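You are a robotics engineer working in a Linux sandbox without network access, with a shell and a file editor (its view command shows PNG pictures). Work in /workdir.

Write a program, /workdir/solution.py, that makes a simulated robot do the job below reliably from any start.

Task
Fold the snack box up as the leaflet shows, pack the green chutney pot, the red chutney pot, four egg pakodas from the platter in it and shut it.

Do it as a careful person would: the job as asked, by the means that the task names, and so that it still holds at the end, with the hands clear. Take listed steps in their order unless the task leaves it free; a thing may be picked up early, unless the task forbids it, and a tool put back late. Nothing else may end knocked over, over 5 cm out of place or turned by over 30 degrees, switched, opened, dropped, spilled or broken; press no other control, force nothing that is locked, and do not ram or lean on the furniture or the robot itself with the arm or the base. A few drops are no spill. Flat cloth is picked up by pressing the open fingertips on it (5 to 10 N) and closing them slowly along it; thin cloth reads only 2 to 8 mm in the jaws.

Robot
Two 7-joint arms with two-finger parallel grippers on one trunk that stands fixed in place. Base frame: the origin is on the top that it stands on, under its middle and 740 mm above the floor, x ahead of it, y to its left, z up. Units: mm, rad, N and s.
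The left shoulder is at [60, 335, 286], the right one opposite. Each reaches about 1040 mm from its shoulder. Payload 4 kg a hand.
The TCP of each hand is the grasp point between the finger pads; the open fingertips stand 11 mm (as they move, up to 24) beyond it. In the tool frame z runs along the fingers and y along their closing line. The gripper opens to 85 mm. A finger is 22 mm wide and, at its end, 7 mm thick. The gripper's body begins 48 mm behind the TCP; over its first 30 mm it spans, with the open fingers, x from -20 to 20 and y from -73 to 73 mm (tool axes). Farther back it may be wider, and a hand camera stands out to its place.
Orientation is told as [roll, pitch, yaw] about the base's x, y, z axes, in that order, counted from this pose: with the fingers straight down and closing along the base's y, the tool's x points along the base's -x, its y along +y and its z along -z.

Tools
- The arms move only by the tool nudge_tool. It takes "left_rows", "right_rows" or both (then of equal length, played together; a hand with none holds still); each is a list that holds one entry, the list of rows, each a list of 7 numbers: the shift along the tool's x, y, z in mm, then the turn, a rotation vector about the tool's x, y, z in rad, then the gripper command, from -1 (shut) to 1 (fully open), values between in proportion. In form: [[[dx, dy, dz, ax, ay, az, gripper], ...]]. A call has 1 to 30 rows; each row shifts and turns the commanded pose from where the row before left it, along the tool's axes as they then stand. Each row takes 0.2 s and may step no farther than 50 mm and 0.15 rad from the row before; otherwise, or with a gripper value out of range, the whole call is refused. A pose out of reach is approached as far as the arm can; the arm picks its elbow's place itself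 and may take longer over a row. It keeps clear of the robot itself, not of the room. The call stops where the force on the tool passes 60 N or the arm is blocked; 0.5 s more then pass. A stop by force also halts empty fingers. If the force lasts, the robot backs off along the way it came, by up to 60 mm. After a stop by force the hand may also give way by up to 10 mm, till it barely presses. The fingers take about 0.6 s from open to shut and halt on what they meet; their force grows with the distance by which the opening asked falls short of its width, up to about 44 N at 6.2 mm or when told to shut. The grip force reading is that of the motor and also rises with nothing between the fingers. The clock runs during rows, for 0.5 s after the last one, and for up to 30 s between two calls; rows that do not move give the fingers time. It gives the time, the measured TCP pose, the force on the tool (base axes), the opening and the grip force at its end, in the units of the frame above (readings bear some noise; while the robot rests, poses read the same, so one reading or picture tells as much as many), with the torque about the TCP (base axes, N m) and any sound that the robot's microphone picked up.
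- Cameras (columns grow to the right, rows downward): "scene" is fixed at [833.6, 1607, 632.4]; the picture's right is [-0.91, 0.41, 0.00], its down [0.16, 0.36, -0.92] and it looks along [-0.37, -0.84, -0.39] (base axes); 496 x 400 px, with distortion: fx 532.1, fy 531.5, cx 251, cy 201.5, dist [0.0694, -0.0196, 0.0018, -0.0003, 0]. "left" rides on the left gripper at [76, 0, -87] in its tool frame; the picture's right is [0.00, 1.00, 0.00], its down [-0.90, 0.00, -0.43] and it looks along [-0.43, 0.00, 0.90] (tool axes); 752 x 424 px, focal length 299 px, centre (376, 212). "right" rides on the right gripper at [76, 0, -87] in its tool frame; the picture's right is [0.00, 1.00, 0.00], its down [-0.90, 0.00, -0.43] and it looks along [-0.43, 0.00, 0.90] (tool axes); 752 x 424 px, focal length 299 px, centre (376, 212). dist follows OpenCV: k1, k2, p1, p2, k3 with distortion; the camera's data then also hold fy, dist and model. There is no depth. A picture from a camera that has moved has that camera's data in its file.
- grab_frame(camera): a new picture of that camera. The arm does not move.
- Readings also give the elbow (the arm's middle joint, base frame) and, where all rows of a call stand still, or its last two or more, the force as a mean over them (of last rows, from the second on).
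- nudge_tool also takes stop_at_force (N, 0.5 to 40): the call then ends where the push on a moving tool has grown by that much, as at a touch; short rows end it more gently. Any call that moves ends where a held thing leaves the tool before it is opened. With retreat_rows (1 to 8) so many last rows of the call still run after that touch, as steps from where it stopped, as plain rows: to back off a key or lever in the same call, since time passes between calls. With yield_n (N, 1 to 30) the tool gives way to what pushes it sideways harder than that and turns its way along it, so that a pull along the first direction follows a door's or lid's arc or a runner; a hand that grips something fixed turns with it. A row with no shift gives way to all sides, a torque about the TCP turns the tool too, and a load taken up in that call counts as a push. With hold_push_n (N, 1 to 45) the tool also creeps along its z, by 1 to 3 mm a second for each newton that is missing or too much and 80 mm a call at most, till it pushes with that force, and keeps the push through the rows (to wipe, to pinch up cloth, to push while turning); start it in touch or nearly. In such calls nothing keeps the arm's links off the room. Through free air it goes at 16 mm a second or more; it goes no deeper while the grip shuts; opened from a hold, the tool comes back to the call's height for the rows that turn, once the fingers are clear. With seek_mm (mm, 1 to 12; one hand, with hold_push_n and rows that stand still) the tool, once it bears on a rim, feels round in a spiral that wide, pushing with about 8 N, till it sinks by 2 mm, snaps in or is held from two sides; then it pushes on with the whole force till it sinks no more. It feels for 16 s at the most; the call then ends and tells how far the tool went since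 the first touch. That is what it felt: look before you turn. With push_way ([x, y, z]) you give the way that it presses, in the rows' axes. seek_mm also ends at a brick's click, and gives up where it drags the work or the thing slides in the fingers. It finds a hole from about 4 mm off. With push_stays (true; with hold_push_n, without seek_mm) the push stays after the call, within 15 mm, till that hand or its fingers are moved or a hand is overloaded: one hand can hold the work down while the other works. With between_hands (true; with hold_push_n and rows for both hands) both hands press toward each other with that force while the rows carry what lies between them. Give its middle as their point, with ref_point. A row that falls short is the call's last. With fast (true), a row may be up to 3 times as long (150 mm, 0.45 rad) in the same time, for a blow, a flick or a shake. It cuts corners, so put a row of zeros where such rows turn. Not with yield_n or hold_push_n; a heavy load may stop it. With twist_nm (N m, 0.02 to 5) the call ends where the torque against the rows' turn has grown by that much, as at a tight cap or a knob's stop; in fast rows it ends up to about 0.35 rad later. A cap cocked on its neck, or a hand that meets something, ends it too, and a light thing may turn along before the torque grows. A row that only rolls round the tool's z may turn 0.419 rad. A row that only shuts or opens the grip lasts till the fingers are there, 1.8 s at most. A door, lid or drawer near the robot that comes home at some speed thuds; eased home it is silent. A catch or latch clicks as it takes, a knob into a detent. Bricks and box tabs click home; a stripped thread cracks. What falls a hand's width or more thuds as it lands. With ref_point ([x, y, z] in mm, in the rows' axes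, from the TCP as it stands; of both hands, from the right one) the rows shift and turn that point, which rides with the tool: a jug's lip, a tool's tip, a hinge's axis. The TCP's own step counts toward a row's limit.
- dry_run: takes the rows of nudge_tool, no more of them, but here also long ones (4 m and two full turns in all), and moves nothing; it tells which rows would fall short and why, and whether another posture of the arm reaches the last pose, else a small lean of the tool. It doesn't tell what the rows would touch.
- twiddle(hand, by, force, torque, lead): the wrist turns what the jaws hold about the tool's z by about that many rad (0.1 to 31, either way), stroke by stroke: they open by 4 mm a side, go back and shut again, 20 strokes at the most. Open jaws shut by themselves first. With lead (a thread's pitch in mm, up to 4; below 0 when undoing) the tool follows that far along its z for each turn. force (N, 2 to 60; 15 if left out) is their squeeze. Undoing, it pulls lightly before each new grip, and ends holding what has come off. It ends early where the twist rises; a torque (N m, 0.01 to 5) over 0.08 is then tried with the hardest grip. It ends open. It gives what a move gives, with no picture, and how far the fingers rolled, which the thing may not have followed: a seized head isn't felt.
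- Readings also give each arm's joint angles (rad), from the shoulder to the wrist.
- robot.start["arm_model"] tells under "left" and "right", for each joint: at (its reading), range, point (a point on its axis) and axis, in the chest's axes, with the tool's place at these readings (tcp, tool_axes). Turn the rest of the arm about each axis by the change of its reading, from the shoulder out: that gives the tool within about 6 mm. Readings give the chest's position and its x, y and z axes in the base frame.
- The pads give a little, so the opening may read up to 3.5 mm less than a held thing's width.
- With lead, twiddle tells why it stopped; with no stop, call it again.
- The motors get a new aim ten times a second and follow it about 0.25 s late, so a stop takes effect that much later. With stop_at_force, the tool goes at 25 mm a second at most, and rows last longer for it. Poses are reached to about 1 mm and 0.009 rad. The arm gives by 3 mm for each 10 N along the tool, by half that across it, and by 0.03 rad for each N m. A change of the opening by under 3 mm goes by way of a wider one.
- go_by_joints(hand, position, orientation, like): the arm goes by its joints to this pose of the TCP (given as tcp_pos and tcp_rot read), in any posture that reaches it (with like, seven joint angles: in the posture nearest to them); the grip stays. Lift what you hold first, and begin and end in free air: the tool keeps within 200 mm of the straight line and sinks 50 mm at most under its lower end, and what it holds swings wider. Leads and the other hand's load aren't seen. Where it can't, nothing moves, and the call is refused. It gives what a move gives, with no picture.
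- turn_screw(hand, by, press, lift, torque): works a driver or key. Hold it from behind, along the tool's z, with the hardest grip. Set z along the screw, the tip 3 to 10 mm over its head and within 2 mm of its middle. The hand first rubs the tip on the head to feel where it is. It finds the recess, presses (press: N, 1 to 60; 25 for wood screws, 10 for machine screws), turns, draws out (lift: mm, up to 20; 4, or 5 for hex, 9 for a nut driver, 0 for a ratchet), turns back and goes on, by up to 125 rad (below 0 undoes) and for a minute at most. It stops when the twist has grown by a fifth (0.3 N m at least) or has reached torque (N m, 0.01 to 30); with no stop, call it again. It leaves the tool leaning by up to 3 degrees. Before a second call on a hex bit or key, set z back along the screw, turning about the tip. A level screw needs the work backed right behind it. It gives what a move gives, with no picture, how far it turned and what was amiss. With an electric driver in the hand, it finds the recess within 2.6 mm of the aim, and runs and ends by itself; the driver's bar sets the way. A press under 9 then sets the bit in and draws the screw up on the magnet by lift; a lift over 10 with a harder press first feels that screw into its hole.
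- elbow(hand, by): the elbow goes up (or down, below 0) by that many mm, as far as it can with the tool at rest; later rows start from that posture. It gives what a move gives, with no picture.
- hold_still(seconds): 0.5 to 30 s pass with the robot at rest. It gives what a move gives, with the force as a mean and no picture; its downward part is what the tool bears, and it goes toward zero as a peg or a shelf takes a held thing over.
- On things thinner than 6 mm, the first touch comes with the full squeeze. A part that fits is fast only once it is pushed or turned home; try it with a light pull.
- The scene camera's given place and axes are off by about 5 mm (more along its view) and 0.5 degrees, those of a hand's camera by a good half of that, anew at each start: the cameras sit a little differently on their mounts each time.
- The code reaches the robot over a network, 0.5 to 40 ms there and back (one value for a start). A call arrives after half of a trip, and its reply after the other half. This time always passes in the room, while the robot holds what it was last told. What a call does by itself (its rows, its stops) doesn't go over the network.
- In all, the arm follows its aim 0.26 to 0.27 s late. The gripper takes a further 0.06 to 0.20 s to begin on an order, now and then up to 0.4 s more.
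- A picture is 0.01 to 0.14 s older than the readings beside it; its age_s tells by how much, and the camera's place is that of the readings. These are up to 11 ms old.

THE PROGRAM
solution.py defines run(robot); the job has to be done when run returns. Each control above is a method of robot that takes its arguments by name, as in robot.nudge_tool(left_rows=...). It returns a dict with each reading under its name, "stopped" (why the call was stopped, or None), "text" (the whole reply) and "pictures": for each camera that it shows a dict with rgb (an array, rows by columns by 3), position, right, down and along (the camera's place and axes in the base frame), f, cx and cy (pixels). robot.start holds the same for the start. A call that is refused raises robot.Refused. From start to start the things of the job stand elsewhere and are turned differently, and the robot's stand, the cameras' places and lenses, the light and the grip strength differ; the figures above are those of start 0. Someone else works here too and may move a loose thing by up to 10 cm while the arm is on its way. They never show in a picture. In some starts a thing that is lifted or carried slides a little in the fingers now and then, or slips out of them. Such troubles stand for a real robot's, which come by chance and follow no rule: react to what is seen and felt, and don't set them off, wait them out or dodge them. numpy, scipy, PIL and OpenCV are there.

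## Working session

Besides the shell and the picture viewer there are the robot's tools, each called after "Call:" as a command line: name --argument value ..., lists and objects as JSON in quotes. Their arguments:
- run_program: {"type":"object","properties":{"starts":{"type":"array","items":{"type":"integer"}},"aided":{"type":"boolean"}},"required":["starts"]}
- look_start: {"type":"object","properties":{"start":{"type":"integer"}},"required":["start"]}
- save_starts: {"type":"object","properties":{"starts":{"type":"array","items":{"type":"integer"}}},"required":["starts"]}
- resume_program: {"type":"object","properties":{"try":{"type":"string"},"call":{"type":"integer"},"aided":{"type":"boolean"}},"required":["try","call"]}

Start 0 reads:
clock: 0.0
left_tcp_pos: [384.3, 495.5, 337.9]
left_tcp_rot: [0.0, 0.0, 0.0]
left_ft_force: [-0.5, 0.2, 0.0]
left_wrist_torque: [-0.03, -0.02, 0.0]
left_opening: 85.3
left_finger_force: 0.1
left_joint angles: [-0.063, 0.129, 0.478, 1.63, -0.061, 1.396, -2.594]
left_elbow: [118.2, 339.8, 702.5]
right_tcp_pos: [363.8, -257.7, 244.2]
right_tcp_rot: [0.134, -0.484, -0.033]
right_ft_force: [-0.4, -0.7, 0.9]
right_wrist_torque: [-0.02, 0.01, -0.05]
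right_opening: 85.1
right_finger_force: 0.0
right_joint angles: [-1.023, -0.393, -0.822, 2.386, -0.799, 0.702, -2.426]
right_elbow: [-34.5, -192.6, 676.0]
chest position: [0.2, -0.0, 285.8]
chest axes: [[1.0, 0.0, 0.0], [0.0, 1.0, 0.0], [0.0, 0.0, 1.0]]
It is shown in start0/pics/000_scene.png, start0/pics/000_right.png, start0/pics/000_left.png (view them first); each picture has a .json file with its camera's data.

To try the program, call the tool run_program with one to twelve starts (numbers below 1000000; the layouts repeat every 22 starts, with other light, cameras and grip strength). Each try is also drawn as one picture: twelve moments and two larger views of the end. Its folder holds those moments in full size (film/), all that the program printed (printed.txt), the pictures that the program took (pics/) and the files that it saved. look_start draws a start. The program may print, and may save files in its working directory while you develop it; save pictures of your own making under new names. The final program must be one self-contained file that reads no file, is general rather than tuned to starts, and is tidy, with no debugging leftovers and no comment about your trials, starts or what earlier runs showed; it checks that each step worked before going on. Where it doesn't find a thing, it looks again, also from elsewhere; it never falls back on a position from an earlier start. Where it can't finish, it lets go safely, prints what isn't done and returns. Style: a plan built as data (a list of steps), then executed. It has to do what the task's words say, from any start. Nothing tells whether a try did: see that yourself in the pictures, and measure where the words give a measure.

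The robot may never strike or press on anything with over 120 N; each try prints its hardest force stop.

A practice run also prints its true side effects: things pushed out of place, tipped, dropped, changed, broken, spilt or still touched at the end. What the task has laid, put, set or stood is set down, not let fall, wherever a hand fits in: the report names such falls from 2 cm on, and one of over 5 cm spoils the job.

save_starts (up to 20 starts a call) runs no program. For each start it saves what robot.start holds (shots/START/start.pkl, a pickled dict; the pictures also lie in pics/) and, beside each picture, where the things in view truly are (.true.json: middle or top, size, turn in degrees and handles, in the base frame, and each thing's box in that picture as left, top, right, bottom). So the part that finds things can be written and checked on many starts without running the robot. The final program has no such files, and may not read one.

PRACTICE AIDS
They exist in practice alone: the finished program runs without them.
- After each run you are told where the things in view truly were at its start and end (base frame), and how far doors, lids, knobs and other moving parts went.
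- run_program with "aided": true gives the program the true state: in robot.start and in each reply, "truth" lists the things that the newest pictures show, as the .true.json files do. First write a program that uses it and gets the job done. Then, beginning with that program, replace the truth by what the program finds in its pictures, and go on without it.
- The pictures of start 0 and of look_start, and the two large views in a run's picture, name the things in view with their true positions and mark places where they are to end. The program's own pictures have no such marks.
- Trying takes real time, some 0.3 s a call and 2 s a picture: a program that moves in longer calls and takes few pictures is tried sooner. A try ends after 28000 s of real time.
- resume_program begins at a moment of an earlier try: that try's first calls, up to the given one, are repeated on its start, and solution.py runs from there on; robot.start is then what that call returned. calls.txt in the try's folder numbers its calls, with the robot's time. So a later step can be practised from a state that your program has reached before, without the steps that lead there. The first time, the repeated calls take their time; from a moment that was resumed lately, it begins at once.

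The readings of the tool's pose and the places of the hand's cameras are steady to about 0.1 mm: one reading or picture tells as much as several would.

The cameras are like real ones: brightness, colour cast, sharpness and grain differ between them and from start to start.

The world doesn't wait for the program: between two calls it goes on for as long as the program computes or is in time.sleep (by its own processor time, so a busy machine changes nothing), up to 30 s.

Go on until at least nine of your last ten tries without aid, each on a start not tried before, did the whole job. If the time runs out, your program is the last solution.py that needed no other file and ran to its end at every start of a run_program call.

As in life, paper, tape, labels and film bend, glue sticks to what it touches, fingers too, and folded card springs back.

```bash
cd /workdir; ls -laR . | head -50; cat start0/pics/*.json; nproc; free -g; python3 -V; pip list 2>/dev/null
```

```text
.:
total 16
drwxr-xr-x  4 agent agent 4096 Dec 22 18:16 .
drwxr-xr-x 22 root  root  4096 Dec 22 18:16 ..
drwxr-xr-x  2 agent agent 4096 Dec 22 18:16 pics
drwxr-xr-x  3 agent agent 4096 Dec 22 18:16 start0

./pics:
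total 8
drwxr-xr-x 2 agent agent 4096 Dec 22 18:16 .
drwxr-xr-x 4 agent agent 4096 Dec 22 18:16 ..

./start0:
total 12
drwxr-xr-x 3 agent agent 4096 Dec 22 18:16 .
drwxr-xr-x 4 agent agent 4096 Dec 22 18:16 ..
drwxr-xr-x 2 agent agent 4096 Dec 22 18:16 pics

./start0/pics:
total 1112
drwxr-xr-x 2 agent agent   4096 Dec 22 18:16 .
drwxr-xr-x 3 agent agent   4096 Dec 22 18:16 ..
-rw-r--r-- 1 agent agent    193 Jan  1  1970 000_left.json
-rw-r--r-- 1 agent agent 488108 Jan  1  1970 000_left.png
-rw-r--r-- 1 agent agent    196 Jan  1  1970 000_right.json
-rw-r--r-- 1 agent agent 328832 Jan  1  1970 000_right.png
-rw-r--r-- 1 agent agent    274 Jan  1  1970 000_scene.json
-rw-r--r-- 1 agent agent 291935 Jan  1  1970 000_scene.png
{"position": [307.5, 496.1, 424.7], "right": [0.0007, 1.0, -0.001], "down": [0.9031, -0.0002, 0.4294], "along": [0.4294, -0.0013, -0.9031], "f": 299.1, "cx": 376.0, "cy": 212.0, "age_s": 0.038}{"position": [256.7, -266.1, 284.7], "right": [-0.0286, 0.9926, 0.1182], "down": [0.5995, -0.0776, 0.7966], "along": [0.7998, 0.0936, -0.5928], "f": 299.1, "cx": 376.0, "cy": 212.0, "age_s": 0.04}{"position": [833.6, 1607.0, 632.4], "right": [-0.9143, 0.405, 0.0], "down": [0.1574, 0.3552, -0.9214], "along": [-0.3732, -0.8425, -0.3885], "f": 532.1, "cx": 251.0, "cy": 201.5, "fy": 531.5, "dist": [0.0694, -0.0196, 0.0018, -0.0003, 0], "model": "radial", "age_s": 0.033}2
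               total        used        free      shared  buff/cache   available
Mem:               3           0           3           0           0           3
Swap:              0           0           0
Python 3.13.15
```

View /workdir/start0/pics/000_scene.png

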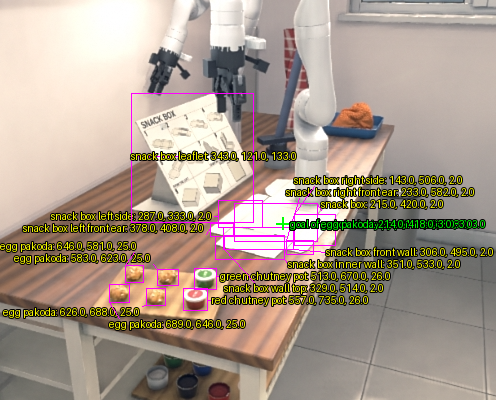

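View /workdir/start0/pics/000_right.png

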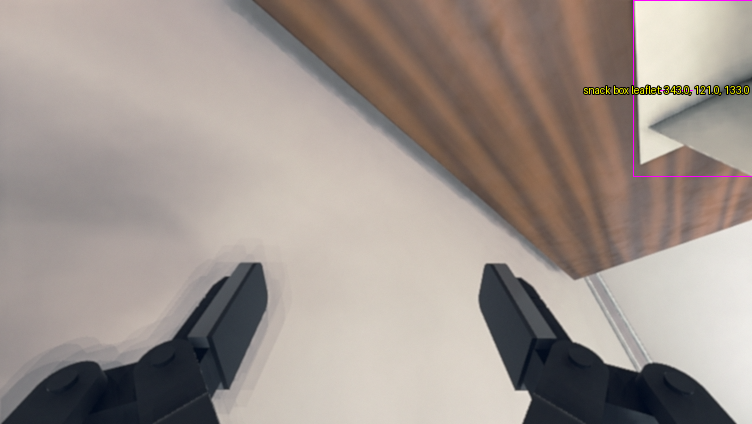

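View /workdir/start0/pics/000_left.png

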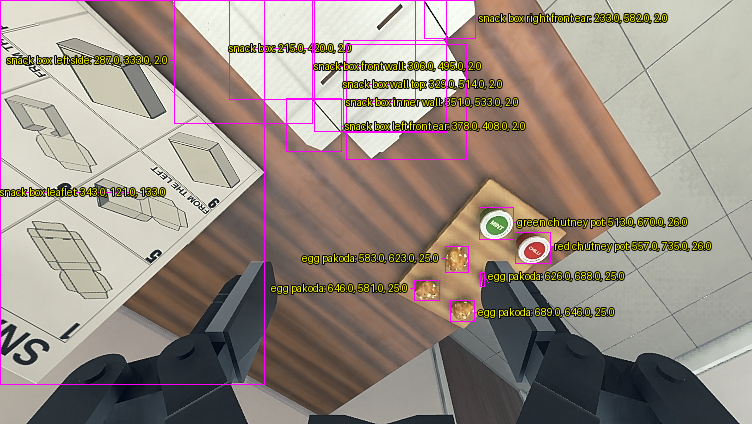

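Call:
save_starts --starts '[0,1,2,3,4,5,6,7,8,9,10,11,12,13,14,15,16,17,18,19]'

```text
shots/0: start.pkl, pics/000_scene.true.json, pics/000_right.true.json, pics/000_left.true.json
shots/1: start.pkl, pics/000_scene.true.json, pics/000_right.true.json, pics/000_left.true.json
shots/2: start.pkl, pics/000_scene.true.json, pics/000_right.true.json, pics/000_left.true.json
shots/3: start.pkl, pics/000_scene.true.json, pics/000_right.true.json, pics/000_left.true.json
shots/4: start.pkl, pics/000_scene.true.json, pics/000_right.true.json, pics/000_left.true.json
shots/5: start.pkl, pics/000_scene.true.json, pics/000_right.true.json, pics/000_left.true.json
shots/6: start.pkl, pics/000_scene.true.json, pics/000_right.true.json, pics/000_left.true.json
shots/7: start.pkl, pics/000_scene.true.json, pics/000_right.true.json, pics/000_left.true.json
shots/8: start.pkl, pics/000_scene.true.json, pics/000_right.true.json, pics/000_left.true.json
shots/9: start.pkl, pics/000_scene.true.json, pics/000_right.true.json, pics/000_left.true.json
shots/10: start.pkl, pics/000_scene.true.json, pics/000_right.true.json, pics/000_left.true.json
shots/11: start.pkl, pics/000_scene.true.json, pics/000_right.true.json, pics/000_left.true.json
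shots/12: start.pkl, pics/000_scene.true.json, pics/000_right.true.json, pics/000_left.true.json
shots/13: start.pkl, pics/000_scene.true.json, pics/000_right.true.json, pics/000_left.true.json
shots/14: start.pkl, pics/000_scene.true.json, pics/000_right.true.json, pics/000_left.true.json
shots/15: start.pkl, pics/000_scene.true.json, pics/000_right.true.json, pics/000_left.true.json
shots/16: start.pkl, pics/000_scene.true.json, pics/000_right.true.json, pics/000_left.true.json
shots/17: start.pkl, pics/000_scene.true.json, pics/000_right.true.json, pics/000_left.true.json
shots/18: start.pkl, pics/000_scene.true.json, pics/000_right.true.json, pics/000_left.true.json
shots/19: start.pkl, pics/000_scene.true.json, pics/000_right.true.json, pics/000_left.true.json
```

Call:
save_starts --starts '[20,21,22,23,24,44]'

```text
shots/20: start.pkl, pics/000_scene.true.json, pics/000_right.true.json, pics/000_left.true.json
shots/21: start.pkl, pics/000_scene.true.json, pics/000_right.true.json, pics/000_left.true.json
shots/22: start.pkl, pics/000_scene.true.json, pics/000_right.true.json, pics/000_left.true.json
shots/23: start.pkl, pics/000_scene.true.json, pics/000_right.true.json, pics/000_left.true.json
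shots/24: start.pkl, pics/000_scene.true.json, pics/000_right.true.json, pics/000_left.true.json
shots/44: start.pkl, pics/000_scene.true.json, pics/000_right.true.json, pics/000_left.true.json
```

```bash
cd /workdir; ls -R shots/0; cat shots/0/pics/000_scene.true.json; python3 -c "
import pickle
d=pickle.load(open('shots/0/start.pkl','rb'))
for k,v in d.items():
    if k=='pictures':
        for c,p in v.items(): print(c,{a:(b if a!='rgb' else b.shape) for a,b in p.items()})
    else: print(k,repr(v))
import numpy,scipy,cv2,PIL
print(numpy.__version__,scipy.__version__,cv2.__version__,PIL.__version__)
"; python3 -c "import matplotlib" ; python3 -c "import mujoco"; which gcc g++ cc
```

```text
shots/0:
pics
start.pkl

shots/0/pics:
000_left.json
000_left.png
000_left.true.json
000_right.json
000_right.png
000_right.true.json
000_scene.json
000_scene.png
000_scene.true.json
{"time_s": 0.0, "things": [{"name": "snack box", "centre": [215.0, 420.0, 2.0], "size": [173.0, 183.0, 3.0], "yaw": 130.0, "tilt": 0, "foot_top_z": [0.0, 3.0], "box": [234, 203, 317, 241]}, {"name": "green chutney pot", "centre": [513.0, 670.0, 26.0], "size": [46.0, 46.0, 27.0], "yaw": 56.0, "tilt": 0, "foot_top_z": [12.0, 39.0], "box": [194, 268, 216, 289]}, {"name": "snack box inside", "top": [214.0, 418.0, 3.0], "size": [146.0, 146.0], "yaw": 130.0}, {"name": "red chutney pot", "centre": [557.0, 735.0, 26.0], "size": [46.0, 46.0, 27.0], "yaw": 56.0, "tilt": 0, "foot_top_z": [12.0, 39.0], "box": [183, 288, 207, 310]}, {"name": "egg pakoda", "centre": [583.0, 623.0, 25.0], "size": [42.0, 38.0, 26.0], "yaw": 16.0, "tilt": 0, "foot_top_z": [12.0, 38.0], "box": [157, 269, 178, 285]}, {"name": "egg pakoda", "centre": [646.0, 581.0, 25.0], "size": [42.0, 38.0, 26.0], "yaw": -124.0, "tilt": 0, "foot_top_z":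 [12.0, 38.0], "box": [125, 265, 143, 282]}, {"name": "egg pakoda", "centre": [626.0, 688.0, 25.0], "size": [42.0, 38.0, 26.0], "yaw": 86.0, "tilt": 0, "foot_top_z": [12.0, 38.0], "box": [146, 288, 165, 305]}, {"name": "egg pakoda", "centre": [689.0, 646.0, 25.0], "size": [42.0, 38.0, 26.0], "yaw": -54.0, "tilt": 0, "foot_top_z": [12.0, 38.0], "box": [109, 284, 129, 302]}, {"name": "snack box inner wall", "centre": [351.0, 533.0, 2.0], "handles": [[365.0, 545.0, 2.0]], "moves": "turns", "axis": [0.64, -0.77, 0.0], "pivot": [331.0, 516.0, 2.0], "now": -0.0, "shut_open": [90.0, 0.0], "box": [215, 236, 284, 259]}, {"name": "snack box wall top", "centre": [329.0, 514.0, 2.0], "moves": "turns", "axis": [0.64, -0.77, 0.0], "pivot": [326.0, 512.0, 2.0], "now": -0.0, "shut_open": [90.0, 0.0], "box": [224, 235, 284, 249]}, {"name": "snack box front wall", "centre": [306.0, 495.0, 2.0], "moves": "turns", "axis": [0.64, -0.77, 0.0], "pivot": [285.0, 478.0, 2.0], "now": -0.0, "shut_open": [90.0, 0.0], "box": [223, 227, 293, 249]}, {"name": "snack box left front ear", "centre": [378.0, 408.0, 2.0], "handles": [[388.0, 430.0, 2.0]], "moves": "turns", "axis": [0.64, -0.77, 0.0], "pivot": [356.0, 389.0, 2.0], "now": -0.0, "shut_open": [90.0, 0.0], "box": [210, 223, 233, 236]}, {"name": "snack box right front ear", "centre": [233.0, 582.0, 2.0], "handles": [[253.0, 593.0, 2.0]], "moves": "turns", "axis": [0.64, -0.77, 0.0], "pivot": [210.0, 563.0, 2.0], "now": -0.0, "shut_open": [90.0, 0.0], "box": [286, 240, 313, 254]}, {"name": "snack box left side", "centre": [287.0, 333.0, 2.0], "moves": "turns", "axis": [-0.77, -0.64, 0.0], "pivot": [270.0, 353.0, 2.0], "now": 0.0, "shut_open": [90.0, 0.0], "box": [218, 200, 262, 227]}, {"name": "snack box right side", "centre": [143.0, 506.0, 2.0],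 "moves": "turns", "axis": [0.77, 0.64, 0.0], "pivot": [160.0, 486.0, 2.0], "now": 0.0, "shut_open": [90.0, 0.0], "box": [294, 214, 335, 245]}, {"name": "snack box leaflet", "centre": [343.0, 121.0, 133.0], "size": [420.0, 193.0, 265.0], "yaw": -140.0, "tilt": 0, "foot_top_z": [0.0, 265.0], "box": [131, 93, 253, 222]}]}stopped None
text 'clock: 0.0\nleft_tcp_pos: [384.3, 495.5, 337.9]\nleft_tcp_rot: [0.0, 0.0, 0.0]\nleft_ft_force: [-0.5, 0.2, 0.0]\nleft_wrist_torque: [-0.03, -0.02, 0.0]\nleft_opening: 85.3\nleft_finger_force: 0.1\nleft_joint angles: [-0.063, 0.129, 0.478, 1.63, -0.061, 1.396, -2.594]\nleft_elbow: [118.2, 339.8, 702.5]\nright_tcp_pos: [363.8, -257.7, 244.2]\nright_tcp_rot: [0.134, -0.484, -0.033]\nright_ft_force: [-0.4, -0.7, 0.9]\nright_wrist_torque: [-0.02, 0.01, -0.05]\nright_opening: 85.1\nright_finger_force: 0.0\nright_joint angles: [-1.023, -0.393, -0.822, 2.386, -0.799, 0.702, -2.426]\nright_elbow: [-34.5, -192.6, 676.0]\nchest position: [0.2, -0.0, 285.8]\nchest axes: [[1.0, 0.0, 0.0], [0.0, 1.0, 0.0], [0.0, 0.0, 1.0]]'
clock 0.0
left_tcp_pos [384.3, 495.5, 337.9]
left_tcp_rot [0.0, 0.0, 0.0]
left_ft_force [-0.5, 0.2, 0.0]
left_wrist_torque [-0.03, -0.02, 0.0]
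left_opening 85.3
left_finger_force 0.1
left_joint angles [-0.063, 0.129, 0.478, 1.63, -0.061, 1.396, -2.594]
left_elbow [118.2, 339.8, 702.5]
right_tcp_pos [363.8, -257.7, 244.2]
right_tcp_rot [0.134, -0.484, -0.033]
right_ft_force [-0.4, -0.7, 0.9]
right_wrist_torque [-0.02, 0.01, -0.05]
right_opening 85.1
right_finger_force 0.0
right_joint angles [-1.023, -0.393, -0.822, 2.386, -0.799, 0.702, -2.426]
right_elbow [-34.5, -192.6, 676.0]
chest position [0.2, -0.0, 285.8]
chest axes [[1.0, 0.0, 0.0], [0.0, 1.0, 0.0], [0.0, 0.0, 1.0]]
scene {'position': array([ 833.6, 1607. ,  632.4]), 'right': array([-0.9143,  0.405 ,  0.    ]), 'down': array([ 0.1574,  0.3552, -0.9214]), 'along': array([-0.3732, -0.8425, -0.3885]), 'f': 532.1, 'cx': 251.0, 'cy': 201.5, 'fy': 531.5, 'dist': array([ 0.0694, -0.0196,  0.0018, -0.0003,  0.    ]), 'model': 'radial', 'age_s': 0.033, 'rgb': (400, 496, 3)}
right {'position': array([ 256.7, -266.1,  284.7]), 'right': array([-0.0286,  0.9926,  0.1182]), 'down': array([ 0.5995, -0.0776,  0.7966]), 'along': array([ 0.7998,  0.0936, -0.5928]), 'f': 299.1, 'cx': 376.0, 'cy': 212.0, 'age_s': 0.04, 'rgb': (424, 752, 3)}
left {'position': array([307.5, 496.1, 424.7]), 'right': array([ 7.e-04,  1.e+00, -1.e-03]), 'down': array([ 9.031e-01, -2.000e-04,  4.294e-01]), 'along': array([ 0.4294, -0.0013, -0.9031]), 'f': 299.1, 'cx': 376.0, 'cy': 212.0, 'age_s': 0.038, 'rgb': (424, 752, 3)}
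arm_model {'left': {'at': [-0.06336, 0.12968, 0.47822, 1.63084, -0.06056, 1.39591, -2.59269], 'range': [[-3.05433, 3.05433], [-2.19911, 2.19911], [-3.05433, 3.05433], [0.03491, 2.53073], [-3.05433, 3.05433], [-2.04204, 2.04204], [-3.05433, 3.05433]], 'point': [[60.0, 330.0, -128.3], [59.7, 335.4, 0.0], [86.4, 343.4, 208.7], [116.8, 339.7, 416.9], [295.2, 441.3, 380.2], [384.3, 495.6, 361.8], [384.4, 495.4, 194.3]], 'axis': [[0.0, 0.0, -1.0], [-0.0633, 0.998, 0.0], [0.129, 0.0082, 0.9916], [-0.5117, 0.8571, 0.0595], [0.8402, 0.5136, -0.174], [-0.5216, 0.8532, -0.0001], [0.0, -0.0001, -1.0]], 'slides': [False, False, False, False, False, False, False], 'tcp': [384.4, 495.4, 52.3], 'tool_axes': [[-1.0, 0.0001, 0.0], [0.0001, 1.0, -0.0001], [0.0, -0.0001, -1.0]]}, 'right': {'at': [-1.02241, -0.39305, -0.82222, 2.38656, -0.79954, 0.70197, -2.42618], 'range': [[-3.05433, 3.05433], [-2.19911, 2.19911], [-3.05433, 3.05433], [0.03491, 2.53073], [-3.05433, 3.05433], [-2.04204, 2.04204], [-3.05433, 3.05433]], 'point': [[60.0, -330.0, -128.3], [55.4, -332.8, 0.0], [8.0, -267.4, 194.4], [-32.6, -192.6, 386.9], [135.3, -258.4, 282.1], [220.0, -294.7, 229.9], [297.8, -274.7, 83.0]], 'axis': [[0.0, 0.0, 1.0], [0.8534, 0.5213, 0.0], [0.1997, -0.3269, -0.9237], [0.228, 0.9323, -0.2806], [-0.7984, 0.344, 0.4941], [0.5585, 0.7298, 0.3943], [-0.4645, -0.1188, 0.8776]], 'slides': [False, False, False, False, False, False, False], 'tcp': [363.8, -257.8, -41.7], 'tool_axes': [[-0.8851, 0.0295, -0.4644], [-0.0293, 0.9925, 0.1188], [0.4645, 0.1188, -0.8776]]}}
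2.3.5 1.16.1 4.12.0 12.3.0Traceback (most recent call last):
  File "<string>", line 1, in <module>
    import matplotlib
ModuleNotFoundError: No module named 'matplotlib'
which: no gcc in (/usr/local/sbin:/usr/local/bin:/usr/sbin:/usr/bin:/sbin:/bin)
which: no g++ in (/usr/local/sbin:/usr/local/bin:/usr/sbin:/usr/bin:/sbin:/bin)
which: no cc in (/usr/local/sbin:/usr/local/bin:/usr/sbin:/usr/bin:/sbin:/bin)
```

```bash
cd /workdir; mkdir -p dev; python3 -c "import mujoco" ; cat > dev/s1.py <<'E'
import pickle,json,numpy as np,cv2
ims=[]
for s in list(range(25))+[44]:
    d=pickle.load(open(f'shots/{s}/start.pkl','rb'))
    th={}
    for c in ['scene','left','right']:
        t=json.load(open(f'shots/{s}/pics/000_{c}.true.json'))
        for x in t['things']:
            th[(x['name'],tuple(x.get('centre',x.get('top'))))]=x
    print('==',s,'L',d['left_tcp_pos'],d['left_tcp_rot'],'R',d['right_tcp_pos'],d['right_tcp_rot'],'cam',d['pictures']['scene']['position'],d['chest position'])
    for (n,c),x in th.items():
        if 'moves' in x or 'inside' in n: continue
        print('    ',n,c,x.get('size'),x.get('yaw'))
    ims.append(cv2.putText(cv2.resize(d['pictures']['scene']['rgb'][:,:,::-1].copy(),(496,400)),str(s),(5,25),0,0.9,(0,0,255),2))
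for k in range(2):
    a=ims[k*12:k*12+12]
    cv2.imwrite(f'dev/scenes{k}.png',np.vstack([np.hstack(a[i*4:i*4+4]) for i in range(3)]))
E
python3 dev/s1.py
```

```text
== 0 L [384.3, 495.5, 337.9] [0.0, 0.0, 0.0] R [363.8, -257.7, 244.2] [0.134, -0.484, -0.033] cam [ 833.6 1607.   632.4] [0.2, -0.0, 285.8]
     snack box (215.0, 420.0, 2.0) [173.0, 183.0, 3.0] 130.0
     green chutney pot (513.0, 670.0, 26.0) [46.0, 46.0, 27.0] 56.0
     red chutney pot (557.0, 735.0, 26.0) [46.0, 46.0, 27.0] 56.0
     egg pakoda (583.0, 623.0, 25.0) [42.0, 38.0, 26.0] 16.0
     egg pakoda (646.0, 581.0, 25.0) [42.0, 38.0, 26.0] -124.0
     egg pakoda (626.0, 688.0, 25.0) [42.0, 38.0, 26.0] 86.0
     egg pakoda (689.0, 646.0, 25.0) [42.0, 38.0, 26.0] -54.0
     snack box leaflet (343.0, 121.0, 133.0) [420.0, 193.0, 265.0] -140.0
== 1 L [452.9, -79.9, 308.6] [0.0, 0.0, 0.0] R [441.3, -609.7, 271.7] [-0.002, 0.0, 0.0] cam [ 627.6 -110.7 1504.2] [0.1, 0.1, 285.8]
     snack box (163.0, 113.0, 2.0) [173.0, 183.0, 3.0] -6.0
     green chutney pot (50.0, -228.0, 26.0) [46.0, 46.0, 27.0] 91.0
     red chutney pot (49.0, -150.0, 26.0) [46.0, 46.0, 27.0] 91.0
     egg pakoda (133.0, -149.0, 25.0) [42.0, 38.0, 26.0] 121.0
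     egg pakoda (134.0, -227.0, 25.0) [42.0, 38.0, 26.0] 51.0
     egg pakoda (209.0, -148.0, 25.0) [42.0, 38.0, 26.0] -19.0
     egg pakoda (210.0, -226.0, 25.0) [42.0, 38.0, 26.0] -89.0
== 2 L [407.5, 454.4, 272.0] [0.002, 0.0, 0.0] R [363.9, -257.8, 244.2] [0.134, -0.484, -0.033] cam [ 401.7 1236.5  666.7] [-0.1, -0.0, 285.7]
     snack box (239.0, 388.0, 2.0) [173.0, 183.0, 3.0] 148.0
     green chutney pot (627.0, 566.0, 26.0) [46.0, 46.0, 27.0] -151.0
     red chutney pot (558.0, 528.0, 26.0) [46.0, 46.0, 27.0] -151.0
     egg pakoda (549.0, 705.0, 25.0) [42.0, 38.0, 26.0] 29.0
     egg pakoda (481.0, 667.0, 25.0) [42.0, 38.0, 26.0] 99.0
     egg pakoda (518.0, 601.0, 25.0) [42.0, 38.0, 26.0] -121.0
     egg pakoda (586.0, 639.0, 25.0) [42.0, 38.0, 26.0] 169.0
     snack box leaflet (450.0, 170.0, 133.0) [420.0, 193.0, 265.0] -122.0
     platter (555.0, 615.0, 6.0) [165.0, 250.0, 12.0] -151.0
== 3 L [417.7, 639.1, 276.4] [0.0, 0.0, 0.0] R [364.2, -257.5, 244.4] [0.0, -0.002, 0.0] cam [-1092.5   454.1  1221.4] [0.0, 0.0, 285.9]
     snack box (247.0, 432.0, 2.0) [173.0, 183.0, 3.0] 161.0
     green chutney pot (433.0, 700.0, 26.0) [46.0, 46.0, 27.0] 19.0
     red chutney pot (506.0, 726.0, 26.0) [46.0, 46.0, 27.0] 19.0
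     egg pakoda (534.0, 647.0, 25.0) [42.0, 38.0, 26.0] 49.0
     egg pakoda (461.0, 621.0, 25.0) [42.0, 38.0, 26.0] -21.0
     egg pakoda (560.0, 576.0, 25.0) [42.0, 38.0, 26.0] -91.0
     egg pakoda (486.0, 550.0, 25.0) [42.0, 38.0, 26.0] -161.0
     platter (496.0, 640.0, 6.0) [165.0, 250.0, 12.0] 19.0
     snack box leaflet (353.0, 54.0, 133.0) [420.0, 193.0, 265.0] -139.0
== 4 L [380.5, 498.2, 332.1] [0.0, 0.0, 0.0] R [376.2, 1.5, 309.9] [0.0, 0.0, 0.0] cam [-173.5  231.5 1083.7] [-0.0, 0.0, 286.0]
     snack box (162.0, -58.0, 2.0) [173.0, 183.0, 3.0] 170.0
     green chutney pot (326.0, 332.0, 26.0) [46.0, 46.0, 27.0] -70.0
     red chutney pot (353.0, 259.0, 26.0) [46.0, 46.0, 27.0] -70.0
     egg pakoda (274.0, 230.0, 25.0) [42.0, 38.0, 26.0] -40.0
     egg pakoda (176.0, 278.0, 25.0) [42.0, 38.0, 26.0] 110.0
     egg pakoda (202.0, 204.0, 25.0) [42.0, 38.0, 26.0] 180.0
     egg pakoda (247.0, 304.0, 25.0) [42.0, 38.0, 26.0] -110.0
     snack box leaflet (448.0, -194.0, 133.0) [420.0, 193.0, 265.0] -100.0
     platter (266.0, 269.0, 6.0) [165.0, 250.0, 12.0] -70.0
== 5 L [445.0, 586.3, 233.0] [0.0, 0.0, 0.0] R [363.7, -257.7, 244.2] [0.134, -0.483, -0.033] cam [ 540.7 1356.8  343.1] [-0.1, -0.1, 285.9]
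     snack box (207.0, 420.0, 2.0) [173.0, 183.0, 3.0] 121.0
     green chutney pot (549.0, 566.0, 26.0) [46.0, 46.0, 27.0] 59.0
     red chutney pot (589.0, 633.0, 26.0) [46.0, 46.0, 27.0] 59.0
     egg pakoda (621.0, 523.0, 25.0) [42.0, 38.0, 26.0] 19.0
     egg pakoda (726.0, 550.0, 25.0) [42.0, 38.0, 26.0] -51.0
     egg pakoda (686.0, 483.0, 25.0) [42.0, 38.0, 26.0] -121.0
     egg pakoda (661.0, 589.0, 25.0) [42.0, 38.0, 26.0] 89.0
     platter (636.0, 559.0, 6.0) [165.0, 250.0, 12.0] 59.0
== 6 L [402.9, 466.4, 324.1] [0.002, -0.001, 0.0] R [364.2, -257.4, 244.2] [0.0, -0.002, 0.002] cam [ 740.2 1043.   850.2] [-0.1, 0.1, 285.8]
     snack box (225.0, 421.0, 2.0) [173.0, 183.0, 3.0] 122.0
     green chutney pot (465.0, 660.0, 26.0) [46.0, 46.0, 27.0] 15.0
     red chutney pot (541.0, 680.0, 26.0) [46.0, 46.0, 27.0] 15.0
     egg pakoda (506.0, 505.0, 25.0) [42.0, 38.0, 26.0] -165.0
     egg pakoda (487.0, 579.0, 25.0) [42.0, 38.0, 26.0] -25.0
     egg pakoda (581.0, 525.0, 25.0) [42.0, 38.0, 26.0] -95.0
     egg pakoda (562.0, 599.0, 25.0) [42.0, 38.0, 26.0] 45.0
     platter (523.0, 595.0, 6.0) [165.0, 250.0, 12.0] 15.0
== 7 L [409.5, 503.7, 279.5] [0.0, 0.0, 0.0] R [364.0, -257.6, 244.3] [0.0, -0.002, 0.0] cam [ 754.7 1738.7 1087.6] [0.1, -0.0, 285.8]
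     snack box (262.0, 332.0, 2.0) [173.0, 183.0, 3.0] 128.0
     green chutney pot (675.0, 574.0, 26.0) [46.0, 46.0, 27.0] -59.0
     red chutney pot (715.0, 507.0, 26.0) [46.0, 46.0, 27.0] -59.0
     egg pakoda (578.0, 425.0, 25.0) [42.0, 38.0, 26.0] -169.0
     egg pakoda (603.0, 531.0, 25.0) [42.0, 38.0, 26.0] -99.0
     egg pakoda (643.0, 464.0, 25.0) [42.0, 38.0, 26.0] -29.0
     egg pakoda (538.0, 492.0, 25.0) [42.0, 38.0, 26.0] 121.0
     platter (628.0, 501.0, 6.0) [165.0, 250.0, 12.0] -59.0
== 8 L [439.3, 611.2, 243.2] [0.0, 0.0, 0.0] R [364.1, -257.8, 244.3] [0.0, -0.002, 0.0] cam [ 741.5 1189.8  559.1] [-0.0, -0.1, 285.9]
     snack box (266.0, 394.0, 2.0) [173.0, 183.0, 3.0] 112.0
     green chutney pot (663.0, 569.0, 26.0) [46.0, 46.0, 27.0] -129.0
     red chutney pot (614.0, 508.0, 26.0) [46.0, 46.0, 27.0] -129.0
     egg pakoda (490.0, 610.0, 25.0) [42.0, 38.0, 26.0] 121.0
     egg pakoda (598.0, 622.0, 25.0) [42.0, 38.0, 26.0] -169.0
     egg pakoda (540.0, 670.0, 25.0) [42.0, 38.0, 26.0] 51.0
     egg pakoda (549.0, 562.0, 25.0) [42.0, 38.0, 26.0] -99.0
     platter (578.0, 588.0, 6.0) [165.0, 250.0, 12.0] -129.0
     snack box leaflet (442.0, 99.0, 133.0) [420.0, 193.0, 265.0] -145.0
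== 9 L [418.7, 592.9, 277.0] [0.0, 0.0, 0.0] R [371.2, 61.1, 291.7] [0.0, 0.0, 0.0] cam [-131.7  410.2 1176.7] [0.1, -0.1, 285.7]
     snack box (77.0, -162.0, 2.0) [173.0, 183.0, 3.0] -175.0
     green chutney pot (194.0, 191.0, 26.0) [46.0, 46.0, 27.0] -99.0
     red chutney pot (182.0, 113.0, 26.0) [46.0, 46.0, 27.0] -99.0
     egg pakoda (24.0, 137.0, 25.0) [42.0, 38.0, 26.0] 151.0
     egg pakoda (99.0, 126.0, 25.0) [42.0, 38.0, 26.0] -69.0
     egg pakoda (36.0, 214.0, 25.0) [42.0, 38.0, 26.0] 81.0
     egg pakoda (111.0, 203.0, 25.0) [42.0, 38.0, 26.0] -139.0
     snack box leaflet (404.0, -194.0, 133.0) [420.0, 193.0, 265.0] -103.0
     platter (111.0, 164.0, 6.0) [165.0, 250.0, 12.0] -99.0
== 10 L [393.3, 488.3, 293.1] [0.0, 0.0, 0.0] R [363.9, -257.5, 244.3] [0.0, -0.001, 0.002] cam [-655.9  341.8 1109.9] [0.0, -0.0, 285.7]
     snack box (219.0, 415.0, 2.0) [173.0, 183.0, 3.0] 147.0
     green chutney pot (506.0, 503.0, 26.0) [46.0, 46.0, 27.0] 111.0
     red chutney pot (478.0, 576.0, 26.0) [46.0, 46.0, 27.0] 111.0
     egg pakoda (556.0, 606.0, 25.0) [42.0, 38.0, 26.0] 141.0
     egg pakoda (585.0, 534.0, 25.0) [42.0, 38.0, 26.0] 71.0
     egg pakoda (656.0, 561.0, 25.0) [42.0, 38.0, 26.0] -69.0
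     egg pakoda (627.0, 634.0, 25.0) [42.0, 38.0, 26.0] 1.0
     platter (565.0, 568.0, 6.0) [165.0, 250.0, 12.0] 111.0
     snack box leaflet (374.0, 97.0, 133.0) [420.0, 193.0, 265.0] -139.0
== 11 L [473.6, 584.7, 242.3] [0.0, 0.0, 0.0] R [363.7, -257.8, 244.3] [0.134, -0.484, -0.033] cam [-1606.5   278.4  1343.5] [0.1, 0.0, 286.0]
     snack box (233.0, 423.0, 2.0) [173.0, 183.0, 3.0] 145.0
     green chutney pot (483.0, 702.0, 26.0) [46.0, 46.0, 27.0] 31.0
     red chutney pot (549.0, 742.0, 26.0) [46.0, 46.0, 27.0] 31.0
     egg pakoda (593.0, 670.0, 25.0) [42.0, 38.0, 26.0] 61.0
     egg pakoda (526.0, 630.0, 25.0) [42.0, 38.0, 26.0] -9.0
     egg pakoda (632.0, 605.0, 25.0) [42.0, 38.0, 26.0] -79.0
     egg pakoda (566.0, 565.0, 25.0) [42.0, 38.0, 26.0] -149.0
     platter (557.0, 655.0, 6.0) [165.0, 250.0, 12.0] 31.0
== 12 L [420.6, 446.9, 330.4] [0.0, 0.0, 0.0] R [363.8, -257.6, 244.3] [0.0, -0.002, 0.002] cam [ 521.1 1290.8 1172.7] [0.1, 0.1, 285.9]
     snack box (277.0, 338.0, 2.0) [173.0, 183.0, 3.0] 139.0
     green chutney pot (511.0, 537.0, 26.0) [46.0, 46.0, 27.0] 149.0
     red chutney pot (444.0, 577.0, 26.0) [46.0, 46.0, 27.0] 149.0
     egg pakoda (525.0, 715.0, 25.0) [42.0, 38.0, 26.0] 39.0
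     egg pakoda (554.0, 610.0, 25.0) [42.0, 38.0, 26.0] 109.0
     egg pakoda (592.0, 675.0, 25.0) [42.0, 38.0, 26.0] -31.0
     egg pakoda (486.0, 649.0, 25.0) [42.0, 38.0, 26.0] 179.0
     snack box leaflet (403.0, 57.0, 133.0) [420.0, 193.0, 265.0] -143.0
     platter (517.0, 624.0, 6.0) [165.0, 250.0, 12.0] 149.0
== 13 L [478.1, 581.0, 237.3] [0.0, 0.0, 0.0] R [363.8, -257.8, 244.2] [0.135, -0.484, -0.033] cam [ -33.7  725.8 1466. ] [-0.1, -0.0, 285.8]
     snack box (234.0, 454.0, 2.0) [173.0, 183.0, 3.0] 109.0
     green chutney pot (474.0, 651.0, 26.0) [46.0, 46.0, 27.0] 65.0
     red chutney pot (507.0, 721.0, 26.0) [46.0, 46.0, 27.0] 65.0
     egg pakoda (549.0, 615.0, 25.0) [42.0, 38.0, 26.0] 25.0
     egg pakoda (583.0, 685.0, 25.0) [42.0, 38.0, 26.0] 95.0
     egg pakoda (652.0, 653.0, 25.0) [42.0, 38.0, 26.0] -45.0
     egg pakoda (618.0, 582.0, 25.0) [42.0, 38.0, 26.0] -115.0
     platter (561.0, 653.0, 6.0) [165.0, 250.0, 12.0] 65.0
== 14 L [382.3, 497.2, 322.8] [0.0, 0.0, 0.0] R [363.8, -258.0, 244.3] [0.134, -0.483, -0.033] cam [ 433.7 1541.1 1459.1] [-0.0, -0.0, 285.8]
     snack box (255.0, 401.0, 2.0) [173.0, 183.0, 3.0] 140.0
     green chutney pot (500.0, 635.0, 26.0) [46.0, 46.0, 27.0] 48.0
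     red chutney pot (552.0, 693.0, 26.0) [46.0, 46.0, 27.0] 48.0
     egg pakoda (671.0, 586.0, 25.0) [42.0, 38.0, 26.0] -62.0
     egg pakoda (615.0, 637.0, 25.0) [42.0, 38.0, 26.0] 78.0
     egg pakoda (619.0, 528.0, 25.0) [42.0, 38.0, 26.0] -132.0
     egg pakoda (563.0, 579.0, 25.0) [42.0, 38.0, 26.0] 8.0
     platter (584.0, 612.0, 6.0) [165.0, 250.0, 12.0] 48.0
== 15 L [396.5, 539.8, 335.1] [0.0, 0.0, 0.0] R [364.1, -257.6, 244.0] [0.0, -0.002, 0.002] cam [-628.8  -81.7 1529.8] [-0.0, -0.0, 286.0]
     snack box (278.0, 340.0, 2.0) [173.0, 183.0, 3.0] 153.0
     green chutney pot (704.0, 455.0, 26.0) [46.0, 46.0, 27.0] -121.0
     red chutney pot (664.0, 388.0, 26.0) [46.0, 46.0, 27.0] -121.0
     egg pakoda (567.0, 538.0, 25.0) [42.0, 38.0, 26.0] 59.0
     egg pakoda (632.0, 498.0, 25.0) [42.0, 38.0, 26.0] -161.0
     egg pakoda (592.0, 432.0, 25.0) [42.0, 38.0, 26.0] -91.0
     egg pakoda (527.0, 471.0, 25.0) [42.0, 38.0, 26.0] 129.0
     snack box leaflet (401.0, 65.0, 133.0) [420.0, 193.0, 265.0] -121.0
     platter (617.0, 462.0, 6.0) [165.0, 250.0, 12.0] -121.0
== 16 L [424.5, 567.7, 298.0] [0.0, 0.0, 0.0] R [364.3, -257.6, 244.5] [0.0, -0.002, 0.0] cam [ 341.8 1694.3 1291.6] [0.1, 0.1, 285.9]
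     snack box (262.0, 417.0, 2.0) [173.0, 183.0, 3.0] 145.0
     green chutney pot (603.0, 601.0, 26.0) [46.0, 46.0, 27.0] -30.0
     red chutney pot (670.0, 562.0, 26.0) [46.0, 46.0, 27.0] -30.0
     egg pakoda (561.0, 529.0, 25.0) [42.0, 38.0, 26.0] -70.0
     egg pakoda (590.0, 424.0, 25.0) [42.0, 38.0, 26.0] -140.0
     egg pakoda (628.0, 489.0, 25.0) [42.0, 38.0, 26.0] 0.0
     egg pakoda (522.0, 463.0, 25.0) [42.0, 38.0, 26.0] 150.0
     platter (597.0, 514.0, 6.0) [165.0, 250.0, 12.0] -30.0
     snack box leaflet (398.0, 86.0, 133.0) [420.0, 193.0, 265.0] -126.0
== 17 L [411.4, 577.3, 283.4] [-0.002, 0.0, 0.0] R [364.1, -257.6, 244.4] [0.0, -0.002, 0.0] cam [-233.3   33.2  935.3] [-0.0, -0.1, 285.7]
     snack box (265.0, 382.0, 2.0) [173.0, 183.0, 3.0] 141.0
     green chutney pot (504.0, 630.0, 26.0) [46.0, 46.0, 27.0] 38.0
     red chutney pot (565.0, 678.0, 26.0) [46.0, 46.0, 27.0] 38.0
     egg pakoda (556.0, 564.0, 25.0) [42.0, 38.0, 26.0] -2.0
     egg pakoda (664.0, 552.0, 25.0) [42.0, 38.0, 26.0] -72.0
     egg pakoda (617.0, 612.0, 25.0) [42.0, 38.0, 26.0] 68.0
     egg pakoda (603.0, 504.0, 25.0) [42.0, 38.0, 26.0] -142.0
     platter (583.0, 593.0, 6.0) [165.0, 250.0, 12.0] 38.0
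     snack box leaflet (427.0, 74.0, 133.0) [420.0, 193.0, 265.0] -127.0
== 18 L [394.4, 487.5, 334.8] [0.0, 0.0, 0.0] R [363.8, -257.8, 244.2] [0.134, -0.484, -0.033] cam [ 783.3 1239.1  389.1] [-0.0, 0.0, 285.9]
     snack box (221.0, 456.0, 2.0) [173.0, 183.0, 3.0] 143.0
     green chutney pot (653.0, 546.0, 26.0) [46.0, 46.0, 27.0] -130.0
     red chutney pot (603.0, 486.0, 26.0) [46.0, 46.0, 27.0] -130.0
     egg pakoda (539.0, 540.0, 25.0) [42.0, 38.0, 26.0] -100.0
     egg pakoda (481.0, 589.0, 25.0) [42.0, 38.0, 26.0] 120.0
     egg pakoda (531.0, 649.0, 25.0) [42.0, 38.0, 26.0] 50.0
     egg pakoda (589.0, 600.0, 25.0) [42.0, 38.0, 26.0] -170.0
     platter (568.0, 566.0, 6.0) [165.0, 250.0, 12.0] -130.0
     snack box leaflet (430.0, 186.0, 133.0) [420.0, 193.0, 265.0] -139.0
== 19 L [496.9, 528.0, 234.6] [-0.002, 0.0, 0.0] R [364.1, -257.5, 244.4] [0.0, -0.002, 0.0] cam [ 404.7 1578.7 1429.3] [-0.0, 0.1, 285.9]
     snack box (233.0, 408.0, 2.0) [173.0, 183.0, 3.0] 132.0
     green chutney pot (553.0, 575.0, 26.0) [46.0, 46.0, 27.0] 25.0
     red chutney pot (624.0, 608.0, 26.0) [46.0, 46.0, 27.0] 25.0
     egg pakoda (690.0, 462.0, 25.0) [42.0, 38.0, 26.0] -85.0
     egg pakoda (619.0, 430.0, 25.0) [42.0, 38.0, 26.0] -155.0
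     egg pakoda (659.0, 531.0, 25.0) [42.0, 38.0, 26.0] 55.0
     egg pakoda (588.0, 499.0, 25.0) [42.0, 38.0, 26.0] -15.0
     platter (621.0, 521.0, 6.0) [165.0, 250.0, 12.0] 25.0
     snack box leaflet (399.0, 73.0, 133.0) [420.0, 193.0, 265.0] -138.0
== 20 L [460.8, 594.8, 292.6] [0.0, 0.0, 0.0] R [363.6, -257.9, 244.0] [0.134, -0.483, -0.033] cam [-823.5  246.4 1517.2] [-0.0, -0.0, 285.7]
     snack box (219.0, 440.0, 2.0) [173.0, 183.0, 3.0] 132.0
     green chutney pot (567.0, 558.0, 26.0) [46.0, 46.0, 27.0] -141.0
     red chutney pot (507.0, 509.0, 26.0) [46.0, 46.0, 27.0] -141.0
     egg pakoda (454.0, 574.0, 25.0) [42.0, 38.0, 26.0] -111.0
     egg pakoda (466.0, 682.0, 25.0) [42.0, 38.0, 26.0] 39.0
     egg pakoda (405.0, 633.0, 25.0) [42.0, 38.0, 26.0] 109.0
     egg pakoda (514.0, 623.0, 25.0) [42.0, 38.0, 26.0] 179.0
     platter (487.0, 594.0, 6.0) [165.0, 250.0, 12.0] -141.0
== 21 L [423.0, 462.9, 309.2] [0.0, 0.0, 0.0] R [364.2, -257.7, 244.4] [0.0, -0.002, 0.0] cam [ 369.7 1180.8  706.1] [0.0, 0.1, 285.6]
     snack box (274.0, 423.0, 2.0) [173.0, 183.0, 3.0] 104.0
     green chutney pot (468.0, 602.0, 26.0) [46.0, 46.0, 27.0] 55.0
     red chutney pot (513.0, 666.0, 26.0) [46.0, 46.0, 27.0] 55.0
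     egg pakoda (536.0, 554.0, 25.0) [42.0, 38.0, 26.0] 15.0
     egg pakoda (598.0, 510.0, 25.0) [42.0, 38.0, 26.0] -125.0
     egg pakoda (581.0, 617.0, 25.0) [42.0, 38.0, 26.0] 85.0
     egg pakoda (643.0, 573.0, 25.0) [42.0, 38.0, 26.0] -55.0
     platter (554.0, 589.0, 6.0) [165.0, 250.0, 12.0] 55.0
== 22 L [464.9, 486.2, 272.9] [0.0, 0.0, 0.0] R [363.8, -258.0, 244.2] [0.134, -0.483, -0.033] cam [ 560.3 1259.5  689.9] [-0.2, -0.0, 285.6]
     snack box (215.0, 420.0, 2.0) [173.0, 183.0, 3.0] 130.0
     green chutney pot (513.0, 670.0, 26.0) [46.0, 46.0, 27.0] 56.0
     red chutney pot (557.0, 735.0, 26.0) [46.0, 46.0, 27.0] 56.0
     egg pakoda (583.0, 623.0, 25.0) [42.0, 38.0, 26.0] 16.0
     egg pakoda (646.0, 581.0, 25.0) [42.0, 38.0, 26.0] -124.0
     egg pakoda (626.0, 688.0, 25.0) [42.0, 38.0, 26.0] 86.0
     egg pakoda (689.0, 646.0, 25.0) [42.0, 38.0, 26.0] -54.0
     platter (600.0, 659.0, 6.0) [165.0, 250.0, 12.0] 56.0
     snack box leaflet (343.0, 121.0, 133.0) [420.0, 193.0, 265.0] -140.0
== 23 L [368.6, -74.7, 342.6] [0.0, 0.0, 0.0] R [401.2, -472.4, 284.1] [0.0, 0.0, 0.0] cam [569.3 828.8 543.3] [0.2, -0.1, 285.7]
     snack box (163.0, 113.0, 2.0) [173.0, 183.0, 3.0] -6.0
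     green chutney pot (50.0, -228.0, 26.0) [46.0, 46.0, 27.0] 91.0
     red chutney pot (49.0, -150.0, 26.0) [46.0, 46.0, 27.0] 91.0
     egg pakoda (133.0, -149.0, 25.0) [42.0, 38.0, 26.0] 121.0
     egg pakoda (134.0, -227.0, 25.0) [42.0, 38.0, 26.0] 51.0
     egg pakoda (209.0, -148.0, 25.0) [42.0, 38.0, 26.0] -19.0
     egg pakoda (210.0, -226.0, 25.0) [42.0, 38.0, 26.0] -89.0
     platter (128.0, -188.0, 6.0) [165.0, 250.0, 12.0] 91.0
== 24 L [409.3, 618.8, 299.0] [0.0, 0.0, 0.0] R [363.9, -257.9, 244.2] [0.134, -0.484, -0.033] cam [266.5 955.  991.5] [-0.2, 0.1, 285.7]
     snack box (239.0, 388.0, 2.0) [173.0, 183.0, 3.0] 148.0
     green chutney pot (627.0, 566.0, 26.0) [46.0, 46.0, 27.0] -151.0
     red chutney pot (558.0, 528.0, 26.0) [46.0, 46.0, 27.0] -151.0
     egg pakoda (549.0, 705.0, 25.0) [42.0, 38.0, 26.0] 29.0
     egg pakoda (481.0, 667.0, 25.0) [42.0, 38.0, 26.0] 99.0
     egg pakoda (518.0, 601.0, 25.0) [42.0, 38.0, 26.0] -121.0
     egg pakoda (586.0, 639.0, 25.0) [42.0, 38.0, 26.0] 169.0
     platter (555.0, 615.0, 6.0) [165.0, 250.0, 12.0] -151.0
== 44 L [405.6, 478.5, 340.1] [0.002, -0.002, 0.0] R [363.8, -257.7, 244.2] [0.134, -0.483, -0.033] cam [ 765.2 1472.5  938.9] [-0.0, -0.0, 286.1]
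     snack box (215.0, 420.0, 2.0) [173.0, 183.0, 3.0] 130.0
     green chutney pot (513.0, 670.0, 26.0) [46.0, 46.0, 27.0] 56.0
     red chutney pot (557.0, 735.0, 26.0) [46.0, 46.0, 27.0] 56.0
     egg pakoda (583.0, 623.0, 25.0) [42.0, 38.0, 26.0] 16.0
     egg pakoda (646.0, 581.0, 25.0) [42.0, 38.0, 26.0] -124.0
     egg pakoda (626.0, 688.0, 25.0) [42.0, 38.0, 26.0] 86.0
     egg pakoda (689.0, 646.0, 25.0) [42.0, 38.0, 26.0] -54.0
     snack box leaflet (343.0, 121.0, 133.0) [420.0, 193.0, 265.0] -140.0
     platter (600.0, 659.0, 6.0) [165.0, 250.0, 12.0] 56.0
```

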